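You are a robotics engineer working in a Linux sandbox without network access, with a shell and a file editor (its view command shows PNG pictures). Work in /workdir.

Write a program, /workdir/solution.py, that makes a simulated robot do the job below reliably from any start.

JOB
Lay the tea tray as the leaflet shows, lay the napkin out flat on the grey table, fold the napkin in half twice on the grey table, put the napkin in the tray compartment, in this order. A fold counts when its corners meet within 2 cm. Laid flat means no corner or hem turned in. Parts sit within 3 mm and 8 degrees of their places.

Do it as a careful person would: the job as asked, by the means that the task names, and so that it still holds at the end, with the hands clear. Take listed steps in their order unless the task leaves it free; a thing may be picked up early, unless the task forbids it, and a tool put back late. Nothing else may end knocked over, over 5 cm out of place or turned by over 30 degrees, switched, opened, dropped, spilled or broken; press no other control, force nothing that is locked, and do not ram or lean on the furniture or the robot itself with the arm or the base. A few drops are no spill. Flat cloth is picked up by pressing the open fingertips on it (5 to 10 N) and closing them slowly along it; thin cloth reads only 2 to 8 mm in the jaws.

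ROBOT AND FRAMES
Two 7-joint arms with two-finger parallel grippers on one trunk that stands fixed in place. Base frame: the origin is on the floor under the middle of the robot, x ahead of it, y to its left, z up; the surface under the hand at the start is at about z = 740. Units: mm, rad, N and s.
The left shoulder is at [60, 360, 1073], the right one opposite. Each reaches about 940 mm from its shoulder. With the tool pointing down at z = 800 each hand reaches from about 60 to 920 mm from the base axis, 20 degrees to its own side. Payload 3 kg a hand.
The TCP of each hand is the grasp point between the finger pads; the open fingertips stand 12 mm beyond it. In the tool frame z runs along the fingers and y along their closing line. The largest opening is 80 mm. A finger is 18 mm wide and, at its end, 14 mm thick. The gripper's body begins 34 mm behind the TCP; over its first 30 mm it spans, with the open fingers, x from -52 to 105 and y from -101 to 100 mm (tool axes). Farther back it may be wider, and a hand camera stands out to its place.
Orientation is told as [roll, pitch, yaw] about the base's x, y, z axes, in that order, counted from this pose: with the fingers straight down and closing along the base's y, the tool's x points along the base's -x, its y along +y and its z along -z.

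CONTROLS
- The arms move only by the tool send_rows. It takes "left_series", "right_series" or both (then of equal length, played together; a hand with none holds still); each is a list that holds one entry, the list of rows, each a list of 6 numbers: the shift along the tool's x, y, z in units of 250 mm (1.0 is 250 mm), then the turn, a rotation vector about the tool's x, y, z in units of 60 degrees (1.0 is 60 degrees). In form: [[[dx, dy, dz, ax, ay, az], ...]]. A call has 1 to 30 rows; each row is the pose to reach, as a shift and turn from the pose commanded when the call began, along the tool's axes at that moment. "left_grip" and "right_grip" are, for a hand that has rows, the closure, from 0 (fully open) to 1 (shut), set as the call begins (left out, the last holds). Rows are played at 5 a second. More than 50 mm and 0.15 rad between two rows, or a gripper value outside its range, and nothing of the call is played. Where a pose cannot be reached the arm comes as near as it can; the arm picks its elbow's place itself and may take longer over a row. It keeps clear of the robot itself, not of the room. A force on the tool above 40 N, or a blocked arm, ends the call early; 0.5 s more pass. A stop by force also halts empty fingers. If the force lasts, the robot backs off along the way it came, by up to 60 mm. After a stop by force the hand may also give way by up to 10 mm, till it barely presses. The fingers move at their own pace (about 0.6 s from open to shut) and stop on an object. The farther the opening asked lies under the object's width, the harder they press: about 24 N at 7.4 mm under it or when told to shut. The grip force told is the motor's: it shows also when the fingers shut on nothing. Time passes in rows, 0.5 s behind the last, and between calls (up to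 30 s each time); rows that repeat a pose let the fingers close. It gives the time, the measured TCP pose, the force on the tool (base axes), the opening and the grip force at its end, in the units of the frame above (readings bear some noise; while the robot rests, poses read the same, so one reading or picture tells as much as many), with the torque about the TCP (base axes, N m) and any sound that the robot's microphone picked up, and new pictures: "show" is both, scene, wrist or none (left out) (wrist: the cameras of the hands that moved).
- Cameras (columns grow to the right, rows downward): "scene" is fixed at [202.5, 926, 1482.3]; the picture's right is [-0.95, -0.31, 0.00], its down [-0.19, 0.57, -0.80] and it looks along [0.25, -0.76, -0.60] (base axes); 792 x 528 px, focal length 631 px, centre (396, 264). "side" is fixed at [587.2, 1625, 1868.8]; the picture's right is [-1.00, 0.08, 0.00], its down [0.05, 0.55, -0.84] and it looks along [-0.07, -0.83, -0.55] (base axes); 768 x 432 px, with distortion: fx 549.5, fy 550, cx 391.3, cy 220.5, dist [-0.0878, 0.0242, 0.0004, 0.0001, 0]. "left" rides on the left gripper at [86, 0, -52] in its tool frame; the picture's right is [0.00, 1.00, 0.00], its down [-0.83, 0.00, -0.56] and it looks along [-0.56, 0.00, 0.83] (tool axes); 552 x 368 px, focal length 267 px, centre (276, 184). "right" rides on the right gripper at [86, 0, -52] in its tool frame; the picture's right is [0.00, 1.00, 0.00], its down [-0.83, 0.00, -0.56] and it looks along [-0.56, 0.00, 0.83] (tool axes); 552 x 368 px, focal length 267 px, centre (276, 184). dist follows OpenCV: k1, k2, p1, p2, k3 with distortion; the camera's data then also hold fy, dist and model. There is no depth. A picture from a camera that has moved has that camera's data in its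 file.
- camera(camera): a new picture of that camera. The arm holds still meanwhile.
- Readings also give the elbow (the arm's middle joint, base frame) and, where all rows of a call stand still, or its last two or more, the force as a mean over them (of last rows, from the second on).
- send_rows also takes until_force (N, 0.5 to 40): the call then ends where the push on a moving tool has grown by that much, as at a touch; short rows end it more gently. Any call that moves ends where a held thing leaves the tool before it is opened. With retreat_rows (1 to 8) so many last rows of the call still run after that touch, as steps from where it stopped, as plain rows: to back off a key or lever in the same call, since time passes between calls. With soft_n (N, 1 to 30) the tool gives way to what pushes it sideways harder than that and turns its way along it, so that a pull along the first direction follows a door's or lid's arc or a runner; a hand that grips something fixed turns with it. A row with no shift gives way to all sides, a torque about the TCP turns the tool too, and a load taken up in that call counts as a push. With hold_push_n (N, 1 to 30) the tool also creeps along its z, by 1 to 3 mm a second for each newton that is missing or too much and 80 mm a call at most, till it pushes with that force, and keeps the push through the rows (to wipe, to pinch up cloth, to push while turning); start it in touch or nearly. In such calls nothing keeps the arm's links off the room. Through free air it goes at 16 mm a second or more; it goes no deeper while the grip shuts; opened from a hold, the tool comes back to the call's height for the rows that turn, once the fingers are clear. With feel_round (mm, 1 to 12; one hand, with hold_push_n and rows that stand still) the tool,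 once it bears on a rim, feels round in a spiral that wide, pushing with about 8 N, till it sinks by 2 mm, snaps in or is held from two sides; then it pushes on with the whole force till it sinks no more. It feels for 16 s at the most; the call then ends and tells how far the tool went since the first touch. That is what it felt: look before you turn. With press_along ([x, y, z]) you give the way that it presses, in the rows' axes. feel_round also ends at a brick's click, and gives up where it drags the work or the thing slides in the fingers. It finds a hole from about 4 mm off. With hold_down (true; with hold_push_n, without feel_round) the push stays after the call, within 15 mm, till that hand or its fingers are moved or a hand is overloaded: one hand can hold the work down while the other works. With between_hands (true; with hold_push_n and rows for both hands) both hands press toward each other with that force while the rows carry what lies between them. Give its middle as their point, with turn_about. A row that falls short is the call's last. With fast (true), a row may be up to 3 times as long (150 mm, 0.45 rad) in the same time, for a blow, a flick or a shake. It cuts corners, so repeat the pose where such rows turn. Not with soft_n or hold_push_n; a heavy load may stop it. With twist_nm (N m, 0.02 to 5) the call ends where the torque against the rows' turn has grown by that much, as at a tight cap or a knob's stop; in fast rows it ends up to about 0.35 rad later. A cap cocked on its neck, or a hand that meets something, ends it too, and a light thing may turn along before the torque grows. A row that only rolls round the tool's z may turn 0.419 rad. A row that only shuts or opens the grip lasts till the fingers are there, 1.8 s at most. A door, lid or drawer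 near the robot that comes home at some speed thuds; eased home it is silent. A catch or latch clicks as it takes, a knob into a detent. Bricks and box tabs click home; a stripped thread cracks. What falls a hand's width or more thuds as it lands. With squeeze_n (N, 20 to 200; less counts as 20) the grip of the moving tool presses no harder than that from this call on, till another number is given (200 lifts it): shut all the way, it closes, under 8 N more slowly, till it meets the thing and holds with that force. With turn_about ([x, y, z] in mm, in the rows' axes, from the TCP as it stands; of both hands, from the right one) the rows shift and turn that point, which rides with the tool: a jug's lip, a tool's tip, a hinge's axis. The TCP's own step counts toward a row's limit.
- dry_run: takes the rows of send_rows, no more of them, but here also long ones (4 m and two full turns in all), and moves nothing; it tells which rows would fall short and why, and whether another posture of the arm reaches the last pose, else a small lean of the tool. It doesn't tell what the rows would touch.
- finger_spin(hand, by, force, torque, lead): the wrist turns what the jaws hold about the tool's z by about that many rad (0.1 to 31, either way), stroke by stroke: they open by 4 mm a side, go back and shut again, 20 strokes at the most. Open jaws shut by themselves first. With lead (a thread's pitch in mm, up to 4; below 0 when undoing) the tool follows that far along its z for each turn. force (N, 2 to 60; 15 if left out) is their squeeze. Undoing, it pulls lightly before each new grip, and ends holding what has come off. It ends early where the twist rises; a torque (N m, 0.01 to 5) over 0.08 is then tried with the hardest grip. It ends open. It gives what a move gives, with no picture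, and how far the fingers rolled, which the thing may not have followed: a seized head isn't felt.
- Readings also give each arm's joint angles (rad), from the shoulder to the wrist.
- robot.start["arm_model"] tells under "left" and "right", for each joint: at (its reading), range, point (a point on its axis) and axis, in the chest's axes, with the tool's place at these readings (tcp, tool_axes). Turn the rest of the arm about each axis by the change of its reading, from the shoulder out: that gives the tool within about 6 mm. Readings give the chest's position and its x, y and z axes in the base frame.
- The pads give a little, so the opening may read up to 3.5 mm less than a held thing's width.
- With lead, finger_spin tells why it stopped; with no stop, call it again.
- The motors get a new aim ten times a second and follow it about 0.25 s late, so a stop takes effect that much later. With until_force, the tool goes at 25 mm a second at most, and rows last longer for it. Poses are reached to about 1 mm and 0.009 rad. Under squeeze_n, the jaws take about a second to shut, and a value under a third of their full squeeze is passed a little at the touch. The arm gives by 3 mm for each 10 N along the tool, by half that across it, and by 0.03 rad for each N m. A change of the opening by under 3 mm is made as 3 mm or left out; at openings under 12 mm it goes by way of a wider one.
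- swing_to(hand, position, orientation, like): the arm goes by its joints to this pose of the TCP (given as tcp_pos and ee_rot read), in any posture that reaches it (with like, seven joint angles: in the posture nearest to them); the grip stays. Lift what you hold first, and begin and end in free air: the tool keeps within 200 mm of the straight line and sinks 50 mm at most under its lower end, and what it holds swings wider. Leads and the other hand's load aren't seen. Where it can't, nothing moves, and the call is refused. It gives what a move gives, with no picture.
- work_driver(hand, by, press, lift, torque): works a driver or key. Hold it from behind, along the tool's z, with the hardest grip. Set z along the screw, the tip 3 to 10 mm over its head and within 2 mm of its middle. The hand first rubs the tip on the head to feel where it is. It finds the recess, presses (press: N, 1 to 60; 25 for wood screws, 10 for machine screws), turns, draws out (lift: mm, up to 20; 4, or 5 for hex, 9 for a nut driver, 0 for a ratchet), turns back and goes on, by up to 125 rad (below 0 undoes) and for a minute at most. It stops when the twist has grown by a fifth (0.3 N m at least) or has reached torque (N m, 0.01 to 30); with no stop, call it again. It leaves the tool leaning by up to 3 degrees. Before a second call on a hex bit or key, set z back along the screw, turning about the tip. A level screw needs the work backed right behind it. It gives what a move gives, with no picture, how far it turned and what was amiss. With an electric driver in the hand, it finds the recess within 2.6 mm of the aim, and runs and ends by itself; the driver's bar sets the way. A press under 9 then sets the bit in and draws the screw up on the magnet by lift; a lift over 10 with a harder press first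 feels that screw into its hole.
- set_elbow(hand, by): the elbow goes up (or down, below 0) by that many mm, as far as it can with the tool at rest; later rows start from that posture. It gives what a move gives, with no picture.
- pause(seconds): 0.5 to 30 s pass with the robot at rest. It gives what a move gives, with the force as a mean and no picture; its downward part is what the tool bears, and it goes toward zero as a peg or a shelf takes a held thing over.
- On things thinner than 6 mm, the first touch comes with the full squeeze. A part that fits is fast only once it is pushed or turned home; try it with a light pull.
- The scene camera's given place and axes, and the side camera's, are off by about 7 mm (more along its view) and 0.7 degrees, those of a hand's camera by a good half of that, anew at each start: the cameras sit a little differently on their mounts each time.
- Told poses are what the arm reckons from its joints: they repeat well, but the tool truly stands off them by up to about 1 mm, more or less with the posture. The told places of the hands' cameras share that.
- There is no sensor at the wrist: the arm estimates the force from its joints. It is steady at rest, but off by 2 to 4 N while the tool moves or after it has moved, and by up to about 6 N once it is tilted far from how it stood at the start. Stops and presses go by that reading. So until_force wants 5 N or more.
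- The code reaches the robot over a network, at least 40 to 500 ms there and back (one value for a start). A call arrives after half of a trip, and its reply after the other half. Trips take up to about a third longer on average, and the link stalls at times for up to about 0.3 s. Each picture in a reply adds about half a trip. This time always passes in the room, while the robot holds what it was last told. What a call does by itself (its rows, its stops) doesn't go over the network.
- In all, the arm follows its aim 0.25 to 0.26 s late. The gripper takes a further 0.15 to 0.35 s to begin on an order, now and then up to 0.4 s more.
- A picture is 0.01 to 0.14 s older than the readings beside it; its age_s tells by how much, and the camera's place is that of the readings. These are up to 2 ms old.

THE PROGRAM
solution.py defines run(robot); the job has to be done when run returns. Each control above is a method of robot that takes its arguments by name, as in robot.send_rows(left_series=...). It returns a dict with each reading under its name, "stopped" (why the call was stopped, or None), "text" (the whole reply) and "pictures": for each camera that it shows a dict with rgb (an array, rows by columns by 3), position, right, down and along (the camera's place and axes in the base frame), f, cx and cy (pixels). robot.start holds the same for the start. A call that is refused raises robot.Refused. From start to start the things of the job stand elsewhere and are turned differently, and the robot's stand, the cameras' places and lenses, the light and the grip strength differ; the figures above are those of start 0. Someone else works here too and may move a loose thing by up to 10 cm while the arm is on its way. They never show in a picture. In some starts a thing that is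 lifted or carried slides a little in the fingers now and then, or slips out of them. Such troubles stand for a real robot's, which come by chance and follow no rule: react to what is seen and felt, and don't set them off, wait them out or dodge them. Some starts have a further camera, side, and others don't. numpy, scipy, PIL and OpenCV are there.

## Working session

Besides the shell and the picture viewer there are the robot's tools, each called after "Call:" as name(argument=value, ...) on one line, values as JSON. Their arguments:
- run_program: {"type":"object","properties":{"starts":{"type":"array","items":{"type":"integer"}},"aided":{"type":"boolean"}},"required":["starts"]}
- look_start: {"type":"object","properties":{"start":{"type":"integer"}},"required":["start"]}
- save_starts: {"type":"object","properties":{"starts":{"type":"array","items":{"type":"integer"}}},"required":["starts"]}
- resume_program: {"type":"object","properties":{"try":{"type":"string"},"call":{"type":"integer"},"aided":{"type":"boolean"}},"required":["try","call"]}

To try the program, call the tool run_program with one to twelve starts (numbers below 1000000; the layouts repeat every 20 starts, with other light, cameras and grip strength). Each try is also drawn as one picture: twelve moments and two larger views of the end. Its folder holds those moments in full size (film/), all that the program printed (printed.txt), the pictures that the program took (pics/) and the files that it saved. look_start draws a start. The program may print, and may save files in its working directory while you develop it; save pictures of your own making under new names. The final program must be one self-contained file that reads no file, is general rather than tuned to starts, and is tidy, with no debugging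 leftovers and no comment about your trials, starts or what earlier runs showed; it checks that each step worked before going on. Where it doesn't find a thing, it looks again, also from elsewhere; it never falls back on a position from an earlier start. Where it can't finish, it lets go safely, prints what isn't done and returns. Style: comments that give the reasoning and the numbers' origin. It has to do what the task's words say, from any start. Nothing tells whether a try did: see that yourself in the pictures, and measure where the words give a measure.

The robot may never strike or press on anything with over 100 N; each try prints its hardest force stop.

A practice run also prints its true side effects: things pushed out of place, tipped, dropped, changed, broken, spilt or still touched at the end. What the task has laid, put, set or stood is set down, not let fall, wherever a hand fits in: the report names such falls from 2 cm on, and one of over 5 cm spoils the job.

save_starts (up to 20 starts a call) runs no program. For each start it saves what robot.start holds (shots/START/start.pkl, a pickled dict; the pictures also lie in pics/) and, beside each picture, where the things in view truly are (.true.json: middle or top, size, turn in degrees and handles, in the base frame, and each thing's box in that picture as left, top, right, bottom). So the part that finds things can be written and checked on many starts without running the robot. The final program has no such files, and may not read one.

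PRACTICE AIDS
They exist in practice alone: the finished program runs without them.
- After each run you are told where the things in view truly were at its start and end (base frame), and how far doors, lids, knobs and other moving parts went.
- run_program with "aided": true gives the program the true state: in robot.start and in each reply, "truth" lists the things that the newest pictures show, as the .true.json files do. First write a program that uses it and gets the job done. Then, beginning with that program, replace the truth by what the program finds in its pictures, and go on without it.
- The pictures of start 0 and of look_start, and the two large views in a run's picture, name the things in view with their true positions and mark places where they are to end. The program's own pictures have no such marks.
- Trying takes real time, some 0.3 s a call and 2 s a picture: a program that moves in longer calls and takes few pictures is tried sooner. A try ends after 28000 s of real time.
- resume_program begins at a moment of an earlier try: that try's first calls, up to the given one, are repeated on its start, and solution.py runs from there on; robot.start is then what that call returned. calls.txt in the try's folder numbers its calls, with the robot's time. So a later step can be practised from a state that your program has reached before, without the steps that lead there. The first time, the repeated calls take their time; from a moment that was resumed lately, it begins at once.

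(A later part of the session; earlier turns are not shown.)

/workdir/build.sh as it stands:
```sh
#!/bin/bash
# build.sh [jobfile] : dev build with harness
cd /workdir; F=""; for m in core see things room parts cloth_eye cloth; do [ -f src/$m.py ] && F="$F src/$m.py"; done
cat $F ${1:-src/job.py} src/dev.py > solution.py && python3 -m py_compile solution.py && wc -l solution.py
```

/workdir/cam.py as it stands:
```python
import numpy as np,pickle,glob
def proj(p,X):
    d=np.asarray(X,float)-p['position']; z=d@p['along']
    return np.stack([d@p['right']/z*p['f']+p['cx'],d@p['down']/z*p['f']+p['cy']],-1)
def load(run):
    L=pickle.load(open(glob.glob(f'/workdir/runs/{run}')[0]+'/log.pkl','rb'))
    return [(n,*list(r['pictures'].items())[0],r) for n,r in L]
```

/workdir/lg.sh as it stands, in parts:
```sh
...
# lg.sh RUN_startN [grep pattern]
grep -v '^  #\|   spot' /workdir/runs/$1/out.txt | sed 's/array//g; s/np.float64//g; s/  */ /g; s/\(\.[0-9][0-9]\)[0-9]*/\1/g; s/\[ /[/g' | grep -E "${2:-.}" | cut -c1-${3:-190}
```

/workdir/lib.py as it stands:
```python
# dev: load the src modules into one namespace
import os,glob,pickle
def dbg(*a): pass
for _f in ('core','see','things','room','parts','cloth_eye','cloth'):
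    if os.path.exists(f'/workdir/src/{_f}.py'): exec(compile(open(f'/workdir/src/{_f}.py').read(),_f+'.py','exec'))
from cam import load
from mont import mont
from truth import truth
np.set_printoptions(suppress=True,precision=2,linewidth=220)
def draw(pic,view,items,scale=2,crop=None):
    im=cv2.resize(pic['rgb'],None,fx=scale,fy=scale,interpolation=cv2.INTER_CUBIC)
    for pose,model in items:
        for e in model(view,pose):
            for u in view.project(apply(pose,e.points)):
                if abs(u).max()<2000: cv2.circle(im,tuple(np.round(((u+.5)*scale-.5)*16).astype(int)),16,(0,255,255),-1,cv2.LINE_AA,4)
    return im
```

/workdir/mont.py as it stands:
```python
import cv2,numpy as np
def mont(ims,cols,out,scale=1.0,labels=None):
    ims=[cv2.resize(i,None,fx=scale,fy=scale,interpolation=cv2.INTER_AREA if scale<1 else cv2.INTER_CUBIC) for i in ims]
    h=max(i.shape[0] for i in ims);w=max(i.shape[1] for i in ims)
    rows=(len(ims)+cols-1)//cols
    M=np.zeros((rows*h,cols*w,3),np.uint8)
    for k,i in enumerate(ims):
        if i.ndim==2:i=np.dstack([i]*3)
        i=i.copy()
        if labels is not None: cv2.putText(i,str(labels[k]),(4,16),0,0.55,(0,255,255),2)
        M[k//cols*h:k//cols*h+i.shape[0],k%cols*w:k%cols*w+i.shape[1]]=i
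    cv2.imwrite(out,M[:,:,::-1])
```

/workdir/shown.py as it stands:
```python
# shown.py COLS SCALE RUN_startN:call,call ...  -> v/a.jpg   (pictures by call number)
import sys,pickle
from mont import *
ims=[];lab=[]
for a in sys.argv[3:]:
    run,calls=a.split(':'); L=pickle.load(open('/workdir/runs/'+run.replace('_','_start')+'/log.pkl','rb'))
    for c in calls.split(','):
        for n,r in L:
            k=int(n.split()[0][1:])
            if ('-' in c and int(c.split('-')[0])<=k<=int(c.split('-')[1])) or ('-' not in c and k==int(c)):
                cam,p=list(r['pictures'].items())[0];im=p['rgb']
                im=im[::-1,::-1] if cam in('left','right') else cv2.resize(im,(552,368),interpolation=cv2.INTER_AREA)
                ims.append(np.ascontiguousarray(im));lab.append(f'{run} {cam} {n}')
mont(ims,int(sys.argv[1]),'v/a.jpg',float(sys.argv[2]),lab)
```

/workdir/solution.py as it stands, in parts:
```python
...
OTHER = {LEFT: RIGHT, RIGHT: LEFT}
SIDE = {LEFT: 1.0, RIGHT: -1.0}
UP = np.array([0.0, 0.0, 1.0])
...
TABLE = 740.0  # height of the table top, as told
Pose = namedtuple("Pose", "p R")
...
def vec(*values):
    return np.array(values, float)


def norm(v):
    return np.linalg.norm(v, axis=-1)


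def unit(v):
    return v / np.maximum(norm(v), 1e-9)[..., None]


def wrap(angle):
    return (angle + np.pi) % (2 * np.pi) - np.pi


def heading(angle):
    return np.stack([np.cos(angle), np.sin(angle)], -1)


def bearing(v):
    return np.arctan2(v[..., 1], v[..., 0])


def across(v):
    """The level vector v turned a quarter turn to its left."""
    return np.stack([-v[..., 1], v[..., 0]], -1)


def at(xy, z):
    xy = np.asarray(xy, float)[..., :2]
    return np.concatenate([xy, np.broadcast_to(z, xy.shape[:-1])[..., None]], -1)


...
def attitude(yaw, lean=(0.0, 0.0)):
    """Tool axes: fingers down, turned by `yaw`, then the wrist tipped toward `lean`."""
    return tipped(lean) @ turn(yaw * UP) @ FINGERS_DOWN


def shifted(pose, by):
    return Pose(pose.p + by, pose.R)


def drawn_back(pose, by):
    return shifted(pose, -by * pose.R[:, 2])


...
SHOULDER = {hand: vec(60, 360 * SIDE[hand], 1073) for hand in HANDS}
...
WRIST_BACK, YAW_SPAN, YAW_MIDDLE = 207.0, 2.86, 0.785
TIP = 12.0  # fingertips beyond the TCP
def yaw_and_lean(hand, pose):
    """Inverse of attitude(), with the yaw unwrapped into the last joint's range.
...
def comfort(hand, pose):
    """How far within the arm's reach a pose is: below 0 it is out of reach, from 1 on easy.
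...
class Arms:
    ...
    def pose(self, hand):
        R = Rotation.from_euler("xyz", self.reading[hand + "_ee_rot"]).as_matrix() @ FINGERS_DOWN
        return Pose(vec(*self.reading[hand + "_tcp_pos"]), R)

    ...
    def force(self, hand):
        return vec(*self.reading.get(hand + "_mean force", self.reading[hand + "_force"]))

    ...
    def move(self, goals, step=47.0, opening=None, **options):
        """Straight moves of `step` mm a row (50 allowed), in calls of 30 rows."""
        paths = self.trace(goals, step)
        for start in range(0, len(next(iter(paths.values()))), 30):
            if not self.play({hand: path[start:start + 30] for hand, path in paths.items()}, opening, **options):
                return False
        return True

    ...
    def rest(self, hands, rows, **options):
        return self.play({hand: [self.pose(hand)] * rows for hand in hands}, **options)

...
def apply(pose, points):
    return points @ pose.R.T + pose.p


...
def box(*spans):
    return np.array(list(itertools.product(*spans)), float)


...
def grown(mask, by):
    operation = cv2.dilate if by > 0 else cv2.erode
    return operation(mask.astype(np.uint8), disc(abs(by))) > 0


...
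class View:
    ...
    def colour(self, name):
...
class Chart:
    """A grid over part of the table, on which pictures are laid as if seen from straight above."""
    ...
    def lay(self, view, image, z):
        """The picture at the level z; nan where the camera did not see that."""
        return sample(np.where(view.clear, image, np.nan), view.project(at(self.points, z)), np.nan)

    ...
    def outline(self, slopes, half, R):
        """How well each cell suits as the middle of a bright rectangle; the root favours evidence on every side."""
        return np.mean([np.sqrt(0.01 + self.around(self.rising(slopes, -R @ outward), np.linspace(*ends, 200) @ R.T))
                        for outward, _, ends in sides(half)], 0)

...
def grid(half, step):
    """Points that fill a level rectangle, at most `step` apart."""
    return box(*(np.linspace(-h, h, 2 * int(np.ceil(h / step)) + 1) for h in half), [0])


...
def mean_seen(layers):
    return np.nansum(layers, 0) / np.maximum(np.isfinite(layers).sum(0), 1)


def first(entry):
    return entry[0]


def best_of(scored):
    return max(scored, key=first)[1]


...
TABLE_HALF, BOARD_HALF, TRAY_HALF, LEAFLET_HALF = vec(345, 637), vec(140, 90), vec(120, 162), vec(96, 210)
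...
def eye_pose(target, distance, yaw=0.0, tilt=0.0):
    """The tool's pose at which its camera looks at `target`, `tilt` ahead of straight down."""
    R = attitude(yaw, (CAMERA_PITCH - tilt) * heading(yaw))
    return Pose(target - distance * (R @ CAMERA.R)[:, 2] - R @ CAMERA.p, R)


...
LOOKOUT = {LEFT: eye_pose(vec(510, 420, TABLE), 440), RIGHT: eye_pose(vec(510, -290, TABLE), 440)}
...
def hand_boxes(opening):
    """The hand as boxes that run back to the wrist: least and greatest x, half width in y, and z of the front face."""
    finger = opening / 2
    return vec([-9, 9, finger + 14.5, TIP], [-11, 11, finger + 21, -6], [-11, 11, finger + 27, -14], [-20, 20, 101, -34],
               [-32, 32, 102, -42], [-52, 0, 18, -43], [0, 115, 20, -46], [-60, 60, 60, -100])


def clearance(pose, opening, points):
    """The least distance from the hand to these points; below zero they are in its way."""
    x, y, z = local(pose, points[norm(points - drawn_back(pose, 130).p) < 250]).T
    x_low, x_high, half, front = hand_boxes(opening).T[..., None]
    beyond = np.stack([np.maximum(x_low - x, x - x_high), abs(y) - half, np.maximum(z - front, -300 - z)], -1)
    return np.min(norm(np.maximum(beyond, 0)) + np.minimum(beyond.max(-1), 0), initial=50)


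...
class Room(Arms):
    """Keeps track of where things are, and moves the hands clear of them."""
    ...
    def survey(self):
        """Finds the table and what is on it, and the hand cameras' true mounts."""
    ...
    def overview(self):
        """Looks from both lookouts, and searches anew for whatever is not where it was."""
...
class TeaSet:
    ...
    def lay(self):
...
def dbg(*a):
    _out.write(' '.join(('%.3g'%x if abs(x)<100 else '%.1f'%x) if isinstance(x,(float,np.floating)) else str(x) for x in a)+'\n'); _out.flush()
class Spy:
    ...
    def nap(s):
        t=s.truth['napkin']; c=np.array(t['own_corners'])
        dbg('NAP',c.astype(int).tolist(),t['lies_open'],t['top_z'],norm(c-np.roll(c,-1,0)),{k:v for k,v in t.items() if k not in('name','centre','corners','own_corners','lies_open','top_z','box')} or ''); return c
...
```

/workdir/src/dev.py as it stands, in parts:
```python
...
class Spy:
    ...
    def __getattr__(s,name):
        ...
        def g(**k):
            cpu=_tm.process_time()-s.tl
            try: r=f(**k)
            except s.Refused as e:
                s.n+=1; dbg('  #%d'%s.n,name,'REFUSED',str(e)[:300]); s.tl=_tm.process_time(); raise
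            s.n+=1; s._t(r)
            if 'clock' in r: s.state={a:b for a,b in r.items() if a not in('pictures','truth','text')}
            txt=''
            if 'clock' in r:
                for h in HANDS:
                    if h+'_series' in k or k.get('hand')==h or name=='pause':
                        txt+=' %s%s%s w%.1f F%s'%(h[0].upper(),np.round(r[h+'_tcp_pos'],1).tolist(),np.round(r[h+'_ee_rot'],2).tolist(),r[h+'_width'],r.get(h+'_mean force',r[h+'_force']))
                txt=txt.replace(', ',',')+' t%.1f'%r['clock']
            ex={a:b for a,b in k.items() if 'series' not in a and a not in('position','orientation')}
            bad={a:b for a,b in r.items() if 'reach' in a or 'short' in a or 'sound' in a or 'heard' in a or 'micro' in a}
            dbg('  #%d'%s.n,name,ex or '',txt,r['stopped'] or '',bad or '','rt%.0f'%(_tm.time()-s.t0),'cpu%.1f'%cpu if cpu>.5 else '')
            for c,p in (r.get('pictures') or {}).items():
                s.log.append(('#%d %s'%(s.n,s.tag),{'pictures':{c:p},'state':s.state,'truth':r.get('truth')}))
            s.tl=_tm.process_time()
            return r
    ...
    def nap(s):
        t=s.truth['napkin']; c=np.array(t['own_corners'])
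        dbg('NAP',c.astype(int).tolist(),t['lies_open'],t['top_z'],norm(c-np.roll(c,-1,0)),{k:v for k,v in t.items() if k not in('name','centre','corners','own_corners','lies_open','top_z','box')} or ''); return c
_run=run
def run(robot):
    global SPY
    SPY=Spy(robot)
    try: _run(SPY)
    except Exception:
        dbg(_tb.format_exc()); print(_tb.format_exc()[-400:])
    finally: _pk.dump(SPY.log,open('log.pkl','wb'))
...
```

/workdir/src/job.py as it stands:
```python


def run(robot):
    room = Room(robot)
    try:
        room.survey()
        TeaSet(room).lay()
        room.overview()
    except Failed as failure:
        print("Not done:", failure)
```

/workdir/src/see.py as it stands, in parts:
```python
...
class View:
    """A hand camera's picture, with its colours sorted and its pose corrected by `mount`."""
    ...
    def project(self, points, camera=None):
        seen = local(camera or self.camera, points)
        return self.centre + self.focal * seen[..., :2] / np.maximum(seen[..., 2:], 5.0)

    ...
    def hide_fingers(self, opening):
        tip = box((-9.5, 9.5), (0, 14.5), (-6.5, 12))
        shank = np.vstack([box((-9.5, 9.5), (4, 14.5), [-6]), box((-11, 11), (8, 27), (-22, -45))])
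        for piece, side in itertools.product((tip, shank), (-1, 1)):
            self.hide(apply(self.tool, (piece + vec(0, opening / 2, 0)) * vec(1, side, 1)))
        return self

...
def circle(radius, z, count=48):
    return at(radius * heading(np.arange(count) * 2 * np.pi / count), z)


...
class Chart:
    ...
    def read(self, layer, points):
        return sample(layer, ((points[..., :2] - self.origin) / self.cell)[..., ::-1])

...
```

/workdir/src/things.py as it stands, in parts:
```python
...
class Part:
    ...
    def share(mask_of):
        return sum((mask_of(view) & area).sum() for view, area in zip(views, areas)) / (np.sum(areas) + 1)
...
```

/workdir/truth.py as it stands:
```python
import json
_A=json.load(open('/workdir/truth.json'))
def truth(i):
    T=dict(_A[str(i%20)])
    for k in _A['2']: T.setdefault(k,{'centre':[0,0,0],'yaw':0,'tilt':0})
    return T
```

View /workdir/v/a.jpg

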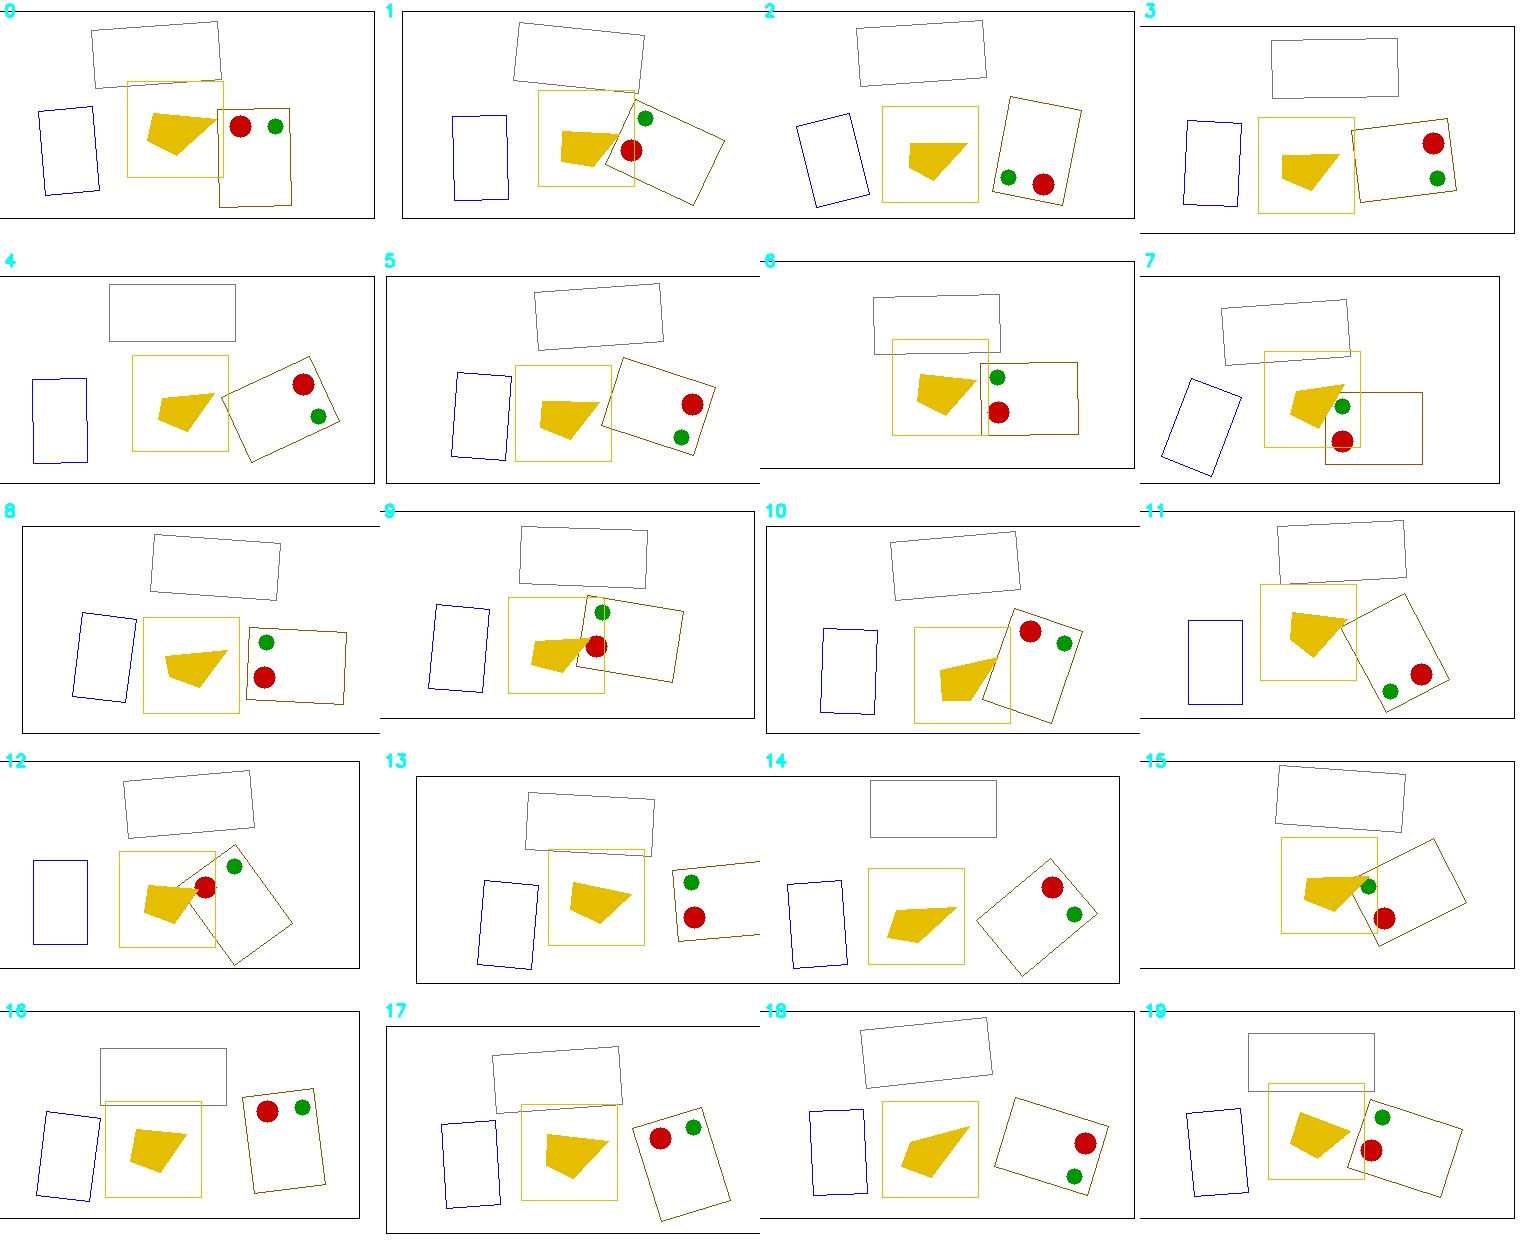

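```bash
cd /workdir
cat > src/cloth_eye.py <<'E'


# ---------------------------------------------------------------- seeing the napkin

NAPKIN = 320.0  # length of its sides
Corner = namedtuple("Corner", "tip inward merit")


def line_through(points):
    """A point and the direction of the best line through these points, and how far they stray from it."""
    middle = points.mean(0)
    _, spread, axes = np.linalg.svd(points - middle, full_matrices=False)
    return middle, axes[0] * np.sign(axes[0] @ (points[-1] - points[0])), spread[1] / np.sqrt(len(points))


class Sheet:
    """The napkin as it lies, from views on either side of it."""

    def __init__(self, views, middle):
        self.chart = chart = Chart(middle, vec(330, 380), 1.0)
        yellow = [chart.lay(view, view.colour("yellow"), TABLE + 1) for view in views]
        # What stands up shows at a different place in each view, so only what all of them show is under the cloth.
        mask = grown(grown(mean_seen(np.where(np.isnan(yellow), np.nan, np.greater(yellow, 0.5))) > 0.9, 4), -4)
        contours = cv2.findContours(mask.astype(np.uint8), cv2.RETR_EXTERNAL, cv2.CHAIN_APPROX_NONE)[0]
        contour = max(contours, key=cv2.contourArea)
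        self.mask = cv2.drawContours(np.zeros(mask.shape, np.uint8), [contour], 0, 1, -1) > 0
        ring = ndimage.gaussian_filter1d(contour[:, 0, ::-1] * chart.cell + chart.origin, 1.5, axis=0, mode="wrap")
        walked = np.cumsum(norm(ring - np.roll(ring, 1, 0)))
        self.outline = np.column_stack([np.interp(np.arange(1, walked[-1]), walked, column) for column in ring.T])  # anticlockwise, 1 mm apart
        self.spread = self.mask.sum() * (chart.cell / NAPKIN) ** 2
        self.middle = chart.points[self.mask].mean(0)
        self.views = views

    def corner_at(self, index):
        """The corner that the outline makes here; its merit is 1 if two straight hems meet sharply at a right angle."""
        (a, ahead, stray_a), (b, back, stray_b) = (
            line_through(self.outline.take(index + way * np.arange(6, 38), 0, mode="wrap")) for way in (1, -1))
        angle = (bearing(back) - bearing(ahead)) % (2 * np.pi)
        inward = heading(bearing(ahead) + angle / 2)
        if abs(angle - np.pi / 2) > 0.6:
            return Corner(self.outline[index], inward, 0.0)
        tip = a + ahead * ((b - a) @ across(back)) / (ahead @ across(back))
        blunt = norm(self.outline - tip).min()
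        flaws = vec((angle - np.pi / 2) / 0.25, stray_a / 1.0, stray_b / 1.0, blunt / 6)
        return Corner(tip if blunt < 6 else self.outline[index], inward, np.exp(-0.5 * flaws @ flaws))

    def corners(self):
        """The outline's corners, the best first."""
        found = []
        for corner in sorted(map(self.corner_at, range(0, len(self.outline), 2)), key=lambda c: -c.merit):
            if corner.merit > 0.02 and all(norm(corner.tip - other.tip) > 30 for other in found):
                found.append(corner)
        return found

    def extremes(self):
        """The corners of the greatest quadrangle within the outline, anticlockwise."""
        hull = np.sort(cv2.convexHull(self.outline.astype(np.float32), returnPoints=False)[:, 0])
        points = self.outline[hull]
        offsets = points[None] - points[:, None]
        areas = np.einsum("ijk,ilk->ijl", across(offsets), offsets)
        i, j = np.unravel_index(np.ptp(areas, axis=2).argmax(), areas.shape[:2])
        return [self.corner_at(index) for index in np.sort(hull[[i, j, areas[i, j].argmin(), areas[i, j].argmax()]])]
E
cat > src/cloth.py <<'E'


# ---------------------------------------------------------------- handling the napkin

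PINCH_OPENING = 44.0
PUSH = 8.0  # the task gives 5 to 10 N


def touching(spot, yaw, lean):
    """The tool's pose at which the fingertips just touch cloth on the table at `spot`."""
    R = attitude(yaw, lean)
    return drawn_back(Pose(at(spot, TABLE + 1.6 + 9 * abs(R[2, 0])), R), TIP)


def hand_points(pose, opening):
    boxes = [box(np.linspace(low, high, 4), np.linspace(-half, half, 7), (z, z - 45, z - 90)) for low, high, half, z in hand_boxes(opening)]
    return apply(pose, np.vstack(boxes))


class Cloth:
    def __init__(self, room):
        self.room = room
        self.middle = room.napkin[:, :2].mean(0)

    def look(self):
        room = self.room
        self.go({hand: eye_pose(at(self.middle + vec(75, 125 * SIDE[hand]), TABLE), 420) for hand in HANDS}, 80)
        return Sheet([room.look(hand) for hand in HANDS], self.middle)

    def go(self, goals, opening):
        """Both hands through free air, first the one that is not then in the other's way."""
        room = self.room
        goals = {hand: goals.get(hand, LOOKOUT[hand]) for hand in HANDS}
        for hand in sorted(HANDS, key=lambda hand: -norm((goals[hand].p - room.pose(OTHER[hand]).p)[:2])):
            room.go(hand, goals[hand], opening=opening)

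    def stance(self, tasks, opening):
        """Hands and poses for tasks (spot, yaws, shift, twist)."""
        obstacles, plans = self.room.obstacles(but="napkin"), []
        for hands in itertools.permutations(HANDS, len(tasks)):
            options = []
            for hand, (spot, yaws, shift, twist) in zip(hands, tasks):
                own = []
                for yaw, pitch in itertools.product(yaws, (0, 0.25, -0.25, 0.5, -0.5)):
                    path = [touching(spot + s * shift, yaw + s * twist, pitch * heading(yaw + s * twist)) for s in (0, 0.5, 1)]
                    ease = min(comfort(hand, shifted(pose, z * UP)) for pose in path for z in (0, 90))
                    room = min(clearance(pose, opening, obstacles) for pose in path)
                    if ease > 0 and room > 2:
                        own.append((min(ease, 0.7) + min(room, 20) / 20 - 2 * abs(pitch) - 0.05 * yaw_and_lean(hand, path[1])[2], path))
                options.append(sorted(own, key=first)[-10:])
            for choice in itertools.product(*options):
                merit, paths = sum(map(first, choice)), {hand: path for hand, (_, path) in zip(hands, choice)}
                if len(tasks) == 2:
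                    gap = min(clearance(a, opening, hand_points(b, opening)) for a, b in zip(*paths.values()))
                    wrists = {hand: drawn_back(path[0], WRIST_BACK).p[:2] for hand, path in paths.items()}
                    # Each wrist has to stay on its own side of the other arm.
                    side = min(SIDE[h] * (wrists[h] - wrists[OTHER[h]]) @ across(unit(wrists[OTHER[h]] - SHOULDER[OTHER[h]][:2]))
                               + 3 * max(0, (wrists[h] - wrists[OTHER[h]]) @ unit(wrists[OTHER[h]] - SHOULDER[OTHER[h]][:2])) for h in HANDS)
                    if gap < 1 or side < 60:
                        continue
                    merit += min(gap, 40) / 40 + min(side, 200) / 200
                plans.append((merit, paths))
        return best_of(plans) if plans else None

    def press(self, poses, opening, push=PUSH):
        room = self.room
        self.go({hand: shifted(pose, 85 * UP) for hand, pose in poses.items()}, None)
        room.move({hand: [shifted(pose, 85 * UP)] * 3 + [shifted(pose, z * UP) for z in (25, 4)] for hand, pose in poses.items()}, opening=opening)
        room.move({hand: shifted(pose, -2 * UP) for hand, pose in poses.items()}, step=2)
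        for _ in range(3):
            room.rest(poses, 3, hold_push_n=push)
            if all(room.force(hand)[2] > push - 2.5 for hand in poses):
                break

    def pinch(self, poses, opening=PINCH_OPENING):
        self.press(poses, opening)
        self.room.rest(poses, 2, opening=0, hold_push_n=PUSH)

    def rise(self, hands):
        room = self.room
        room.move({hand: [shifted(room.pose(hand), z * UP) for z in (1, 2, 3, 4, 6, 15, 45, 90)] for hand in hands})
E
cat > src/xl.py <<'E'

def variant():
    import os,re
    return os.getcwd()
def setup(robot):
    room=Room(robot); room.survey(); room.overview(); c=Cloth(room)
    front=room.table.p[0]-345
    ys=np.arange(-100,300,5.); x=front+195
    ob=np.vstack([apply(room.tray,grid(TRAY_HALF,10)),apply(room.board,grid(BOARD_HALF,10))])[:,:2]
    c.middle=vec(x,ys[np.argmax([abs(ob-vec(x,y)).max(1).min() for y in ys])]); dbg('MID',c.middle)
    return room,c
NS=[0]
def see(c,tag=''):
    SPY.tag='top%d %s'%(NS[0],tag); s=c.look(); SPY.tag=''; NS[0]+=1
    dbg('SEE',NS[0]-1,tag,'call',SPY.n,'spread',s.spread,[(k.tip.round().astype(int).tolist(),round(float(k.merit),2)) for k in s.corners()[:5]]); s.true=SPY.nap()[:,:2]
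    return s
def near(s,k):
    C=[c for c in s.corners() if norm(c.tip-s.true[k])<15]
    return C[0] if C else s.corner_at(norm(s.outline-s.true[k]).argmin())
ALL=np.radians(np.arange(0,360,30))
def drag(c,items,inset=22,push=6):
    # items: (corner, goal tip, goal inward)
    tasks=[(k.tip+inset*k.inward,ALL,g+inset*gi-k.tip-inset*k.inward,wrap(bearing(gi)-bearing(k.inward))) for k,g,gi in items]
    P=c.stance(tasks,0)
    if not P: dbg('NO STANCE',tasks); return
    c.press({h:p[0] for h,p in P.items()},0,push)
    r=c.room
    r.move({h:Pose(at(p[-1].p,r.pose(h).p[2]),p[-1].R) for h,p in P.items()},step=12,hold_push_n=push)
    c.rise(P)
E
cat > x.sh <<'E'
#!/bin/bash
# usage: x.sh < experiment ; builds solution.py from all modules + helpers + experiment + harness
cd /workdir; cat src/xl.py - > /tmp/exp.py; ./build.sh /tmp/exp.py
E
./x.sh <<'E'
def run(robot):
    dbg(variant())
    room,c=setup(robot)
    s=see(c)
    q=np.sqrt(.5)
    drag(c,[(near(s,0),c.middle+vec(-160,160),vec(q,-q)),(near(s,3),c.middle+vec(-160,-160),vec(q,q))])
    tried={}
    for it in range(5):
        s=see(c)
        Q=s.extremes(); i0=int(np.argmax([k.tip@vec(-1,-1) for k in Q])); Q=Q[i0:]+Q[:i0]
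        full=lambda i,j:NAPKIN*(2**.5 if j-i==2 else 1)
        i,j=max(itertools.combinations(range(4),2),key=lambda ij:(full(*ij)-norm(Q[ij[0]].tip-Q[ij[1]].tip))*0.4**tried.get(ij,0))
        tried[i,j]=tried.get((i,j),0)+1
        d=min(full(i,j)-norm(Q[i].tip-Q[j].tip)+6,80); u=unit(Q[j].tip-Q[i].tip)
        w=np.clip(0.5+(c.middle-(Q[i].tip+Q[j].tip)/2)@u/d,0,1)
        dbg('PULL',i,j,d,w)
        drag(c,[(Q[i],Q[i].tip-(1-w)*d*u,Q[i].inward),(Q[j],Q[j].tip+w*d*u,Q[j].inward)],inset=18)
    see(c)
E
```

```text
1516 solution.py
```

Call:
run_program(starts=[2,4,13,14,17,18], aided=true)

```text
start 2: the program ran to its end; ended at 190 s after 87 calls; force stops 0; side effects: none; picture: runs/026_start2/film.png
truly, at the start (base frame, mm): tea tray middle [515.0, -254.0, 752.0], turned 79.0 degrees; clay teapot middle [615.0, 443.0, 779.0], turned 145.0 degrees; tea infuser middle [436.0, 505.0, 773.0], turned -90.0 degrees; teapot lid middle [485.0, 409.0, 763.0], turned -137.0 degrees; cup saucer middle [383.0, 351.0, 756.0], turned -161.0 degrees; tea cup middle [361.0, 426.0, 769.0], turned -144.0 degrees; napkin middle [503.0, 99.0, 762.0], its own corners [[417.0, 90.0, 741.0], [461.0, 169.0, 741.0], [540.0, 165.0, 741.0], [539.0, -22.0, 741.0]], 25% lying open; grey table top [635.0, 58.0, 740.0], turned 90.0 degrees; tray compartment top [569.0, -265.0, 748.0], turned 79.0 degrees; leaflet middle [841.0, 131.0, 873.0], turned -86.0 degrees; white parts board middle [483.0, 425.0, 744.0], turned -76.0 degrees
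truly, at the end (base frame, mm): tea tray middle [515.0, -254.0, 752.0], turned 79.0 degrees; clay teapot middle [615.0, 443.0, 779.0], turned 145.0 degrees; tea infuser middle [436.0, 505.0, 773.0], turned -90.0 degrees; teapot lid middle [485.0, 409.0, 763.0], turned -137.0 degrees; cup saucer middle [383.0, 351.0, 756.0], turned -161.0 degrees; tea cup middle [361.0, 426.0, 769.0], turned -144.0 degrees; napkin middle [433.0, 125.0, 744.0], its own corners [[341.0, 255.0, 741.0], [535.0, 300.0, 741.0], [607.0, 1.0, 742.0], [299.0, -58.0, 741.0]], 81% lying open; grey table top [635.0, 58.0, 740.0], turned 90.0 degrees; tray compartment top [569.0, -265.0, 748.0], turned 79.0 degrees; white parts board middle [483.0, 425.0, 744.0], turned -76.0 degrees; leaflet middle [841.0, 131.0, 873.0], turned -86.0 degrees
truly, parts that move: pizza box left lid wing turns from 90 (shut) to 0 (open) degrees: 0 at the start, 0 to 0 on the way, 0 at the end
 poses.items()}, None)
    ~~~~~~~^^^^^^^^^^^^^^^^^^^^^^^^^^^^^^^^^^^^^^^^^^^^^^^^^^^^^^^^^^^^^^^^^^^^^^
  File "solution.py", line 1365, in go
    room.go(hand, goals[hand], opening=opening)
    ~~~~~~~^^^^^^^^^^^^^^^^^^^^^^^^^^^^^^^^^^^^
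  File "solution.py", line 1009, in go
    raise Failed(f"the {hand} hand does not get to its goal")
<run_path>.Failed: the right hand does not get to its goal

start 4: the program ran to its end; ended at 135 s after 58 calls; force stops 1, the hardest at 40 N; side effects: none; picture: runs/026_start4/film.png
truly, at the start (base frame, mm): tea tray middle [487.0, -267.0, 752.0], turned -155.0 degrees; clay teapot middle [574.0, 445.0, 779.0], turned -70.0 degrees; tea infuser middle [434.0, 510.0, 773.0], turned -89.0 degrees; teapot lid middle [435.0, 426.0, 763.0], turned -89.0 degrees; cup saucer middle [319.0, 388.0, 756.0], turned 29.0 degrees; tea cup middle [351.0, 514.0, 769.0], turned -89.0 degrees; napkin middle [508.0, 66.0, 761.0], its own corners [[414.0, 42.0, 741.0], [453.0, 141.0, 741.0], [524.0, 125.0, 743.0], [541.0, -47.0, 741.0]], 28% lying open; grey table top [585.0, 58.0, 740.0], turned 90.0 degrees; tray compartment top [464.0, -217.0, 748.0], turned -155.0 degrees; leaflet middle [809.0, 93.0, 873.0], turned -90.0 degrees
truly, at the end (base frame, mm): tea tray middle [487.0, -267.0, 752.0], turned -155.0 degrees; clay teapot middle [574.0, 445.0, 779.0], turned -70.0 degrees; tea infuser middle [434.0, 510.0, 773.0], turned -89.0 degrees; teapot lid middle [435.0, 426.0, 763.0], turned -89.0 degrees; cup saucer middle [319.0, 388.0, 756.0], turned 29.0 degrees; tea cup middle [351.0, 514.0, 769.0], turned -89.0 degrees; napkin middle [428.0, 158.0, 747.0], its own corners [[310.0, 318.0, 741.0], [524.0, 292.0, 741.0], [582.0, 66.0, 743.0], [277.0, -5.0, 741.0]], 72% lying open; grey table top [585.0, 58.0, 740.0], turned 90.0 degrees; tray compartment top [464.0, -217.0, 748.0], turned -155.0 degrees; white parts board middle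 [449.0, 469.0, 744.0], turned -89.0 degrees; leaflet middle [809.0, 93.0, 873.0], turned -90.0 degrees
truly, parts that move: pizza box left lid wing turns from 90 (shut) to 0 (open) degrees: 0 at the start, 0 to 0 on the way, 0 at the end; pizza box left back ear turns from 90 (shut) to 0 (open) degrees: 0 at the start, 0 to 0 on the way, 0 at the end; pizza box left front ear turns from 90 (shut) to 0 (open) degrees: 0 at the start, 0 to 0 on the way, 0 at the end; pizza box lid turns from 90 (shut) to 0 (open) degrees: 0 at the start, 0 to 0 on the way, 0 at the end
 poses.items()}, None)
    ~~~~~~~^^^^^^^^^^^^^^^^^^^^^^^^^^^^^^^^^^^^^^^^^^^^^^^^^^^^^^^^^^^^^^^^^^^^^^
  File "solution.py", line 1365, in go
    room.go(hand, goals[hand], opening=opening)
    ~~~~~~~^^^^^^^^^^^^^^^^^^^^^^^^^^^^^^^^^^^^
  File "solution.py", line 1009, in go
    raise Failed(f"the {hand} hand does not get to its goal")
<run_path>.Failed: the right hand does not get to its goal

start 13: the program ran to its end; ended at 182 s after 87 calls; force stops 4, the hardest at 40 N; side effects: none; picture: runs/026_start13/film.png
truly, at the start (base frame, mm): tea tray middle [512.0, -479.0, 752.0], turned 5.0 degrees; clay teapot middle [593.0, 273.0, 776.0], turned 35.0 degrees; tea infuser middle [342.0, 188.0, 773.0], turned 162.0 degrees; teapot lid middle [436.0, 341.0, 761.0], turned -153.0 degrees; cup saucer middle [319.0, 268.0, 756.0], turned -97.0 degrees; tea cup middle [321.0, 371.0, 763.0], turned -172.0 degrees; napkin middle [526.0, -53.0, 757.0], its own corners [[439.0, -66.0, 741.0], [486.0, 32.0, 741.0], [578.0, 22.0, 747.0], [536.0, -169.0, 741.0]], 26% lying open; grey table top [585.0, -92.0, 740.0], turned 90.0 degrees; tray compartment top [516.0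, -534.0, 748.0], turned 5.0 degrees; leaflet middle [770.0, -33.0, 873.0], turned -93.0 degrees; white parts board middle [435.0, 242.0, 744.0], turned -95.0 degrees
truly, at the end (base frame, mm): tea tray middle [512.0, -479.0, 752.0], turned 5.0 degrees; clay teapot middle [593.0, 273.0, 776.0], turned 35.0 degrees; tea infuser middle [342.0, 188.0, 773.0], turned 162.0 degrees; teapot lid middle [436.0, 341.0, 761.0], turned -153.0 degrees; cup saucer middle [319.0, 268.0, 756.0], turned -97.0 degrees; tea cup middle [321.0, 371.0, 763.0], turned -172.0 degrees; napkin middle [446.0, -38.0, 747.0], its own corners [[262.0, 39.0, 741.0], [439.0, 81.0, 741.0], [535.0, 6.0, 747.0], [446.0, -211.0, 741.0]], 51% lying open; grey table top [585.0, -92.0, 740.0], turned 90.0 degrees; tray compartment top [516.0, -534.0, 748.0], turned 5.0 degrees; white parts board middle [435.0, 242.0, 744.0], turned -95.0 degrees; leaflet middle [770.0, -33.0, 873.0], turned -93.0 degrees
truly, parts that move: pizza box left side turns from 90 (shut) to 0 (open) degrees: 0 at the start, 0 to 0 on the way, 0 at the end; pizza box left lid wing turns from 90 (shut) to 0 (open) degrees: 0 at the start, 0 to 0 on the way, 0 at the end; pizza box lid flap turns from 90 (shut) to 0 (open) degrees: 0 at the start, 0 to 0 on the way, 0 at the end
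 poses.items()}, None)
    ~~~~~~~^^^^^^^^^^^^^^^^^^^^^^^^^^^^^^^^^^^^^^^^^^^^^^^^^^^^^^^^^^^^^^^^^^^^^^
  File "solution.py", line 1365, in go
    room.go(hand, goals[hand], opening=opening)
    ~~~~~~~^^^^^^^^^^^^^^^^^^^^^^^^^^^^^^^^^^^^
  File "solution.py", line 1009, in go
    raise Failed(f"the {hand} hand does not get to its goal")
<run_path>.Failed: the right hand does not get to its goal

start 14: the program ran to its end; ended at 172 s after 85 calls; force stops 0; side effects: none; picture: runs/026_start14/film.png
truly, at the start (base frame, mm): tea tray middle [461.0, -254.0, 752.0], turned -140.0 degrees; clay teapot middle [557.0, 378.0, 776.0], turned 45.0 degrees; tea infuser middle [435.0, 451.0, 773.0], turned -4.0 degrees; teapot lid middle [304.0, 462.0, 763.0], turned -14.0 degrees; cup saucer middle [357.0, 383.0, 756.0], turned 85.0 degrees; tea cup middle [306.0, 591.0, 762.0], turned 98.0 degrees; napkin middle [465.0, 148.0, 761.0], its own corners [[376.0, 139.0, 741.0], [393.0, 242.0, 741.0], [484.0, 214.0, 741.0], [492.0, 15.0, 741.0]], 28% lying open; grey table top [585.0, 108.0, 740.0], turned 90.0 degrees; tray compartment top [426.0, -212.0, 748.0], turned -140.0 degrees; leaflet middle [822.0, 89.0, 873.0], turned -90.0 degrees; white parts board middle [437.0, 476.0, 744.0], turned -86.0 degrees
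truly, at the end (base frame, mm): tea tray middle [461.0, -254.0, 752.0], turned -140.0 degrees; clay teapot middle [557.0, 378.0, 776.0], turned 45.0 degrees; tea infuser middle [436.0, 476.0, 773.0], turned 28.0 degrees; teapot lid middle [304.0, 462.0, 763.0], turned -14.0 degrees; cup saucer middle [357.0, 383.0, 756.0], turned 85.0 degrees; tea cup middle [306.0, 591.0, 762.0], turned 98.0 degrees; napkin middle [394.0, 179.0, 745.0], its own corners [[304.0, 292.0, 741.0], [486.0, 367.0, 741.0], [578.0, 61.0, 741.0], [266.0, 7.0, 741.0]], 75% lying open; grey table top [585.0, 108.0, 740.0], turned 90.0 degrees; tray compartment top [426.0, -212.0, 748.0], turned -140.0 degrees; white parts board middle [437.0, 476.0, 744.0], turned -86.0 degrees; leaflet middle [822.0, 89.0, 873.0], turned -90.0 degrees
truly, parts that move: pizza box left lid wing turns from 90 (shut) to 0 (open) degrees: 0 at the start, 0 to 0 on the way, 0 at the end; pizza box left back ear turns from 90 (shut) to 0 (open) degrees: 0 at the start, 0 to 0 on the way, 0 at the end; pizza box lid turns from 90 (shut) to 0 (open) degrees: 0 at the start, 0 to 0 on the way, 0 at the end; pizza box left side turns from 90 (shut) to 0 (open) degrees: 0 at the start, 0 to 0 on the way, 0 at the end; pizza box left front ear turns from 90 (shut) to 0 (open) degrees: 0 at the start, 0 to 0 on the way, 0 at the end
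 poses.items()}, None)
    ~~~~~~~^^^^^^^^^^^^^^^^^^^^^^^^^^^^^^^^^^^^^^^^^^^^^^^^^^^^^^^^^^^^^^^^^^^^^^
  File "solution.py", line 1365, in go
    room.go(hand, goals[hand], opening=opening)
    ~~~~~~~^^^^^^^^^^^^^^^^^^^^^^^^^^^^^^^^^^^^
  File "solution.py", line 1009, in go
    raise Failed(f"the {hand} hand does not get to its goal")
<run_path>.Failed: the right hand does not get to its goal

start 17: the program ran to its end; ended at 172 s after 81 calls; force stops 0; side effects: none; picture: runs/026_start17/film.png
truly, at the start (base frame, mm): tea tray middle [471.0, -337.0, 752.0], turned -73.0 degrees; clay teapot middle [577.0, 449.0, 779.0], turned 123.0 degrees; tea infuser middle [450.0, 445.0, 773.0], turned 44.0 degrees; teapot lid middle [533.0, 282.0, 763.0], turned 82.0 degrees; cup saucer middle [298.0, 273.0, 748.0], turned 162.0 degrees; tea cup middle [340.0, 421.0, 769.0], turned -66.0 degrees; napkin middle [511.0, 36.0, 759.0], its own corners [[425.0, 22.0, 741.0], [467.0, 114.0, 741.0], [571.0, 110.0, 741.0], [547.0, -93.0, 741.0]], 25% lying open; grey table top [585.0, 8.0, 740.0], turned 90.0 degrees; tray compartment top [419.0, -353.0, 748.0], turned -73.0 degrees; leaflet middle [752.0, 77.0, 873.0], turned -86.0 degrees; white parts board middle [470.0, 365.0, 744.0], turned -86.0 degrees
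truly, at the end (base frame, mm): tea tray middle [471.0, -337.0, 752.0], turned -73.0 degrees; clay teapot middle [577.0, 449.0, 779.0], turned 123.0 degrees; tea infuser middle [450.0, 445.0, 773.0], turned 44.0 degrees; teapot lid middle [533.0, 282.0, 763.0], turned 82.0 degrees; cup saucer middle [298.0, 273.0, 748.0], turned 162.0 degrees; tea cup middle [340.0, 421.0, 769.0], turned -66.0 degrees; napkin middle [473.0, 30.0, 750.0], its own corners [[315.0, -40.0, 741.0], [416.0, 181.0, 741.0], [611.0, 140.0, 749.0], [572.0, -116.0, 741.0]], 53% lying open; grey table top [585.0, 8.0, 740.0], turned 90.0 degrees; tray compartment top [419.0, -353.0, 748.0], turned -73.0 degrees; leaflet middle [752.0, 77.0, 873.0], turned -86.0 degrees; white parts board middle [470.0, 365.0, 744.0], turned -86.0 degrees

start 18: the program ran to its end; ended at 99 s after 45 calls; force stops 0; side effects: none; picture: runs/026_start18/film.png
truly, at the start (base frame, mm): tea tray middle [530.0, -303.0, 752.0], turned 163.0 degrees; clay teapot middle [626.0, 449.0, 779.0], turned -149.0 degrees; tea infuser middle [468.0, 487.0, 773.0], turned -1.0 degrees; teapot lid middle [492.0, 337.0, 763.0], turned 88.0 degrees; cup saucer middle [415.0, 356.0, 756.0], turned -87.0 degrees; tea cup middle [337.0, 418.0, 763.0], turned -44.0 degrees; napkin middle [519.0, 101.0, 761.0], its own corners [[427.0, 98.0, 741.0], [463.0, 197.0, 741.0], [544.0, 165.0, 741.0], [595.0, -29.0, 741.0]], 28% lying open; grey table top [635.0, 58.0, 740.0], turned 90.0 degrees; tray compartment top [546.0, -250.0, 748.0], turned 163.0 degrees; leaflet middle [842.0, 113.0, 873.0], turned -84.0 degrees; white parts board middle [510.0, 406.0, 744.0], turned -87.0 degrees
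truly, at the end (base frame, mm): tea tray middle [530.0, -303.0, 752.0], turned 163.0 degrees; clay teapot middle [626.0, 449.0, 779.0], turned -149.0 degrees; tea infuser middle [468.0, 487.0, 773.0], turned -1.0 degrees; teapot lid middle [492.0, 337.0, 763.0], turned 88.0 degrees; cup saucer middle [415.0, 356.0, 756.0], turned -87.0 degrees; tea cup middle [337.0, 418.0, 763.0], turned -44.0 degrees; napkin middle [362.0, 120.0, 749.0], its own corners [[302.0, 235.0, 741.0], [423.0, 234.0, 741.0], [544.0, 62.0, 750.0], [277.0, -60.0, 708.0]], 54% lying open; grey table top [635.0, 58.0, 740.0], turned 90.0 degrees; tray compartment top [546.0, -250.0, 748.0], turned 163.0 degrees; white parts board middle [510.0, 406.0, 744.0], turned -87.0 degrees; leaflet middle [842.0, 113.0, 873.0], turned -84.0 degrees
truly, parts that move: pizza box left lid wing turns from 90 (shut) to 0 (open) degrees: 0 at the start, 0 to 0 on the way, 0 at the end; pizza box left back ear turns from 90 (shut) to 0 (open) degrees: 0 at the start, 0 to 0 on the way, 0 at the end; pizza box left front ear turns from 90 (shut) to 0 (open) degrees: 0 at the start, 0 to 0 on the way, 0 at the end
 poses.items()}, None)
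    ~~~~~~~^^^^^^^^^^^^^^^^^^^^^^^^^^^^^^^^^^^^^^^^^^^^^^^^^^^^^^^^^^^^^^^^^^^^^^
  File "solution.py", line 1365, in go
    room.go(hand, goals[hand], opening=opening)
    ~~~~~~~^^^^^^^^^^^^^^^^^^^^^^^^^^^^^^^^^^^^
  File "solution.py", line 1009, in go
    raise Failed(f"the {hand} hand does not get to its goal")
<run_path>.Failed: the right hand does not get to its goal
```

```bash
cd /workdir; head -1 runs/026_start2/out.txt; sed -i 's/print(_tb.format_exc()\[-400:\])/print(_tb.format_exc()[-80:])/' src/dev.py
cat > tops.py <<'E'
# tops.py RUN [starts] [sel] [scale] : ortho pictures of the napkin at every 'top' look -> v/a.jpg
import sys,re
exec(open('/workdir/lib.py').read())
def mounts(d):
    m={}
    for l in open(d+'/out.txt'):
        if l.startswith('MOUNT'):
            m[l.split()[1]]=np.array([float(x) for x in re.search(r'\[(.*?)\]',l).group(1).split()])/[1,1,1,57,57,57]
    return m
def pairs(d):
    L=pickle.load(open(d+'/log.pkl','rb')); M=mounts(d); G={}
    for n,r in L:
        if ' top' in n:
            h,p=list(r['pictures'].items())[0]; t=[t for t in r['truth'] or [] if t['name']=='napkin']
            G.setdefault(n.split(' ',1)[1],[]).append((h,p,r['state'][h+'_width'],t[0] if t else None,n.split()[0]))
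    return M,G
def views_of(M,g): return [View(p,M.get(h,np.zeros(6))).hide_fingers(w) for h,p,w,t,n in g]
if __name__=='__main__':
    run=sys.argv[1]; D=sorted(glob.glob(f'/workdir/runs/{run}_start*'),key=lambda d:int(d.split('start')[1]))
    if len(sys.argv)>2 and sys.argv[2]: D=[f'/workdir/runs/{run}_start{s}' for s in sys.argv[2].split(',')]
    sel=sys.argv[3] if len(sys.argv)>3 and sys.argv[3] else ':'; sc=float(sys.argv[4]) if len(sys.argv)>4 else 0.55
    rows=[]
    for d in D:
        M,G=pairs(d); row=[]
        for tag,g in eval('list(G.items())['+sel+']'):
            V=views_of(M,g); t=g[0][3] or g[-1][3]
            big=Chart(vec(500,50),vec(300,450),6.); m=big.points[big.share(V,'yellow',741)>.9]
            mid=np.median(m,0) if len(m) else vec(450,100)
            if t: mid=(vec(*t['corners']).mean(0))[:2] if 'corners' in t else vec(*t['centre'])[:2]
            ch=Chart(mid,vec(215,215),1/sc); ims=[]
            for v in V:
                px=v.project(at(ch.points,741)).astype(np.float32); ims.append(cv2.remap(v.picture['rgb'],px[...,0],px[...,1],cv2.INTER_CUBIC))
            im=np.ascontiguousarray(np.clip(ims[-1]*(150/np.percentile(ims[-1][...,2],85)),0,255).astype(np.uint8)[::-1,::-1]); N=int(430*sc); im=im[:N,:N].copy()
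            if t:
                for k,c in enumerate(t['own_corners']):
                    u=((mid-c[:2]+215)*sc)[::-1].astype(int); cv2.circle(im,tuple(u),2,(255,0,0),-1); cv2.putText(im,str(k)+('^%d'%(c[2]-741) if c[2]>744 else ''),tuple(u+3),0,.35,(200,0,0),1)
            cv2.putText(im,d.split('start')[1]+g[-1][4]+' '+tag[3:]+(' %.2f'%t['lies_open'] if t else ''),(2,11),0,.4,(0,255,255),1)
            row.append(im)
        rows.append(row)
    cols=int(sys.argv[5]) if len(sys.argv)>5 else 0
    if cols: f=sum(rows,[]); rows=[f[i:i+cols] for i in range(0,len(f),cols)]
    n=max(map(len,rows)); z=np.zeros((N,N,3),np.uint8)
    cv2.imwrite('/workdir/v/a.jpg',np.vstack([np.hstack(r+[z]*(n-len(r))) for r in rows])[...,::-1],[1,88])
E
python3 tops.py 026 "" "" 0.58 6; for s in 2 4 13 18; do grep -B3 "^Traceback" runs/026_start$s/out.txt | cut -c1-330; done
```

```text
/workdir/runs/026_start2
  #85 send_rows   R[468.2,102.8,955.5][0.16,0.26,0.54] w80.2 F[-1.7,0.4,-0.6] t188.9  {'right hand out of reach, approached as far as the arm can': 'row 8 (row 8: the arm would meet the other arm; short by 37.0 mm and 0.105 rad)'} rt266 
  #86 swing_to REFUSED it found no way there; nothing moved
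  #87 send_rows   R[468.3,102.6,955.5][0.16,0.26,0.54] w80.2 F[-1.7,0.4,-0.5] t190.2  {'right hand out of reach, approached as far as the arm can': 'row 2 (row 2: the arm would meet the other arm; short by 36.0 mm and 0.105 rad)'} rt267 
Traceback (most recent call last):
Traceback (most recent call last):
Traceback (most recent call last):
Traceback (most recent call last):
```

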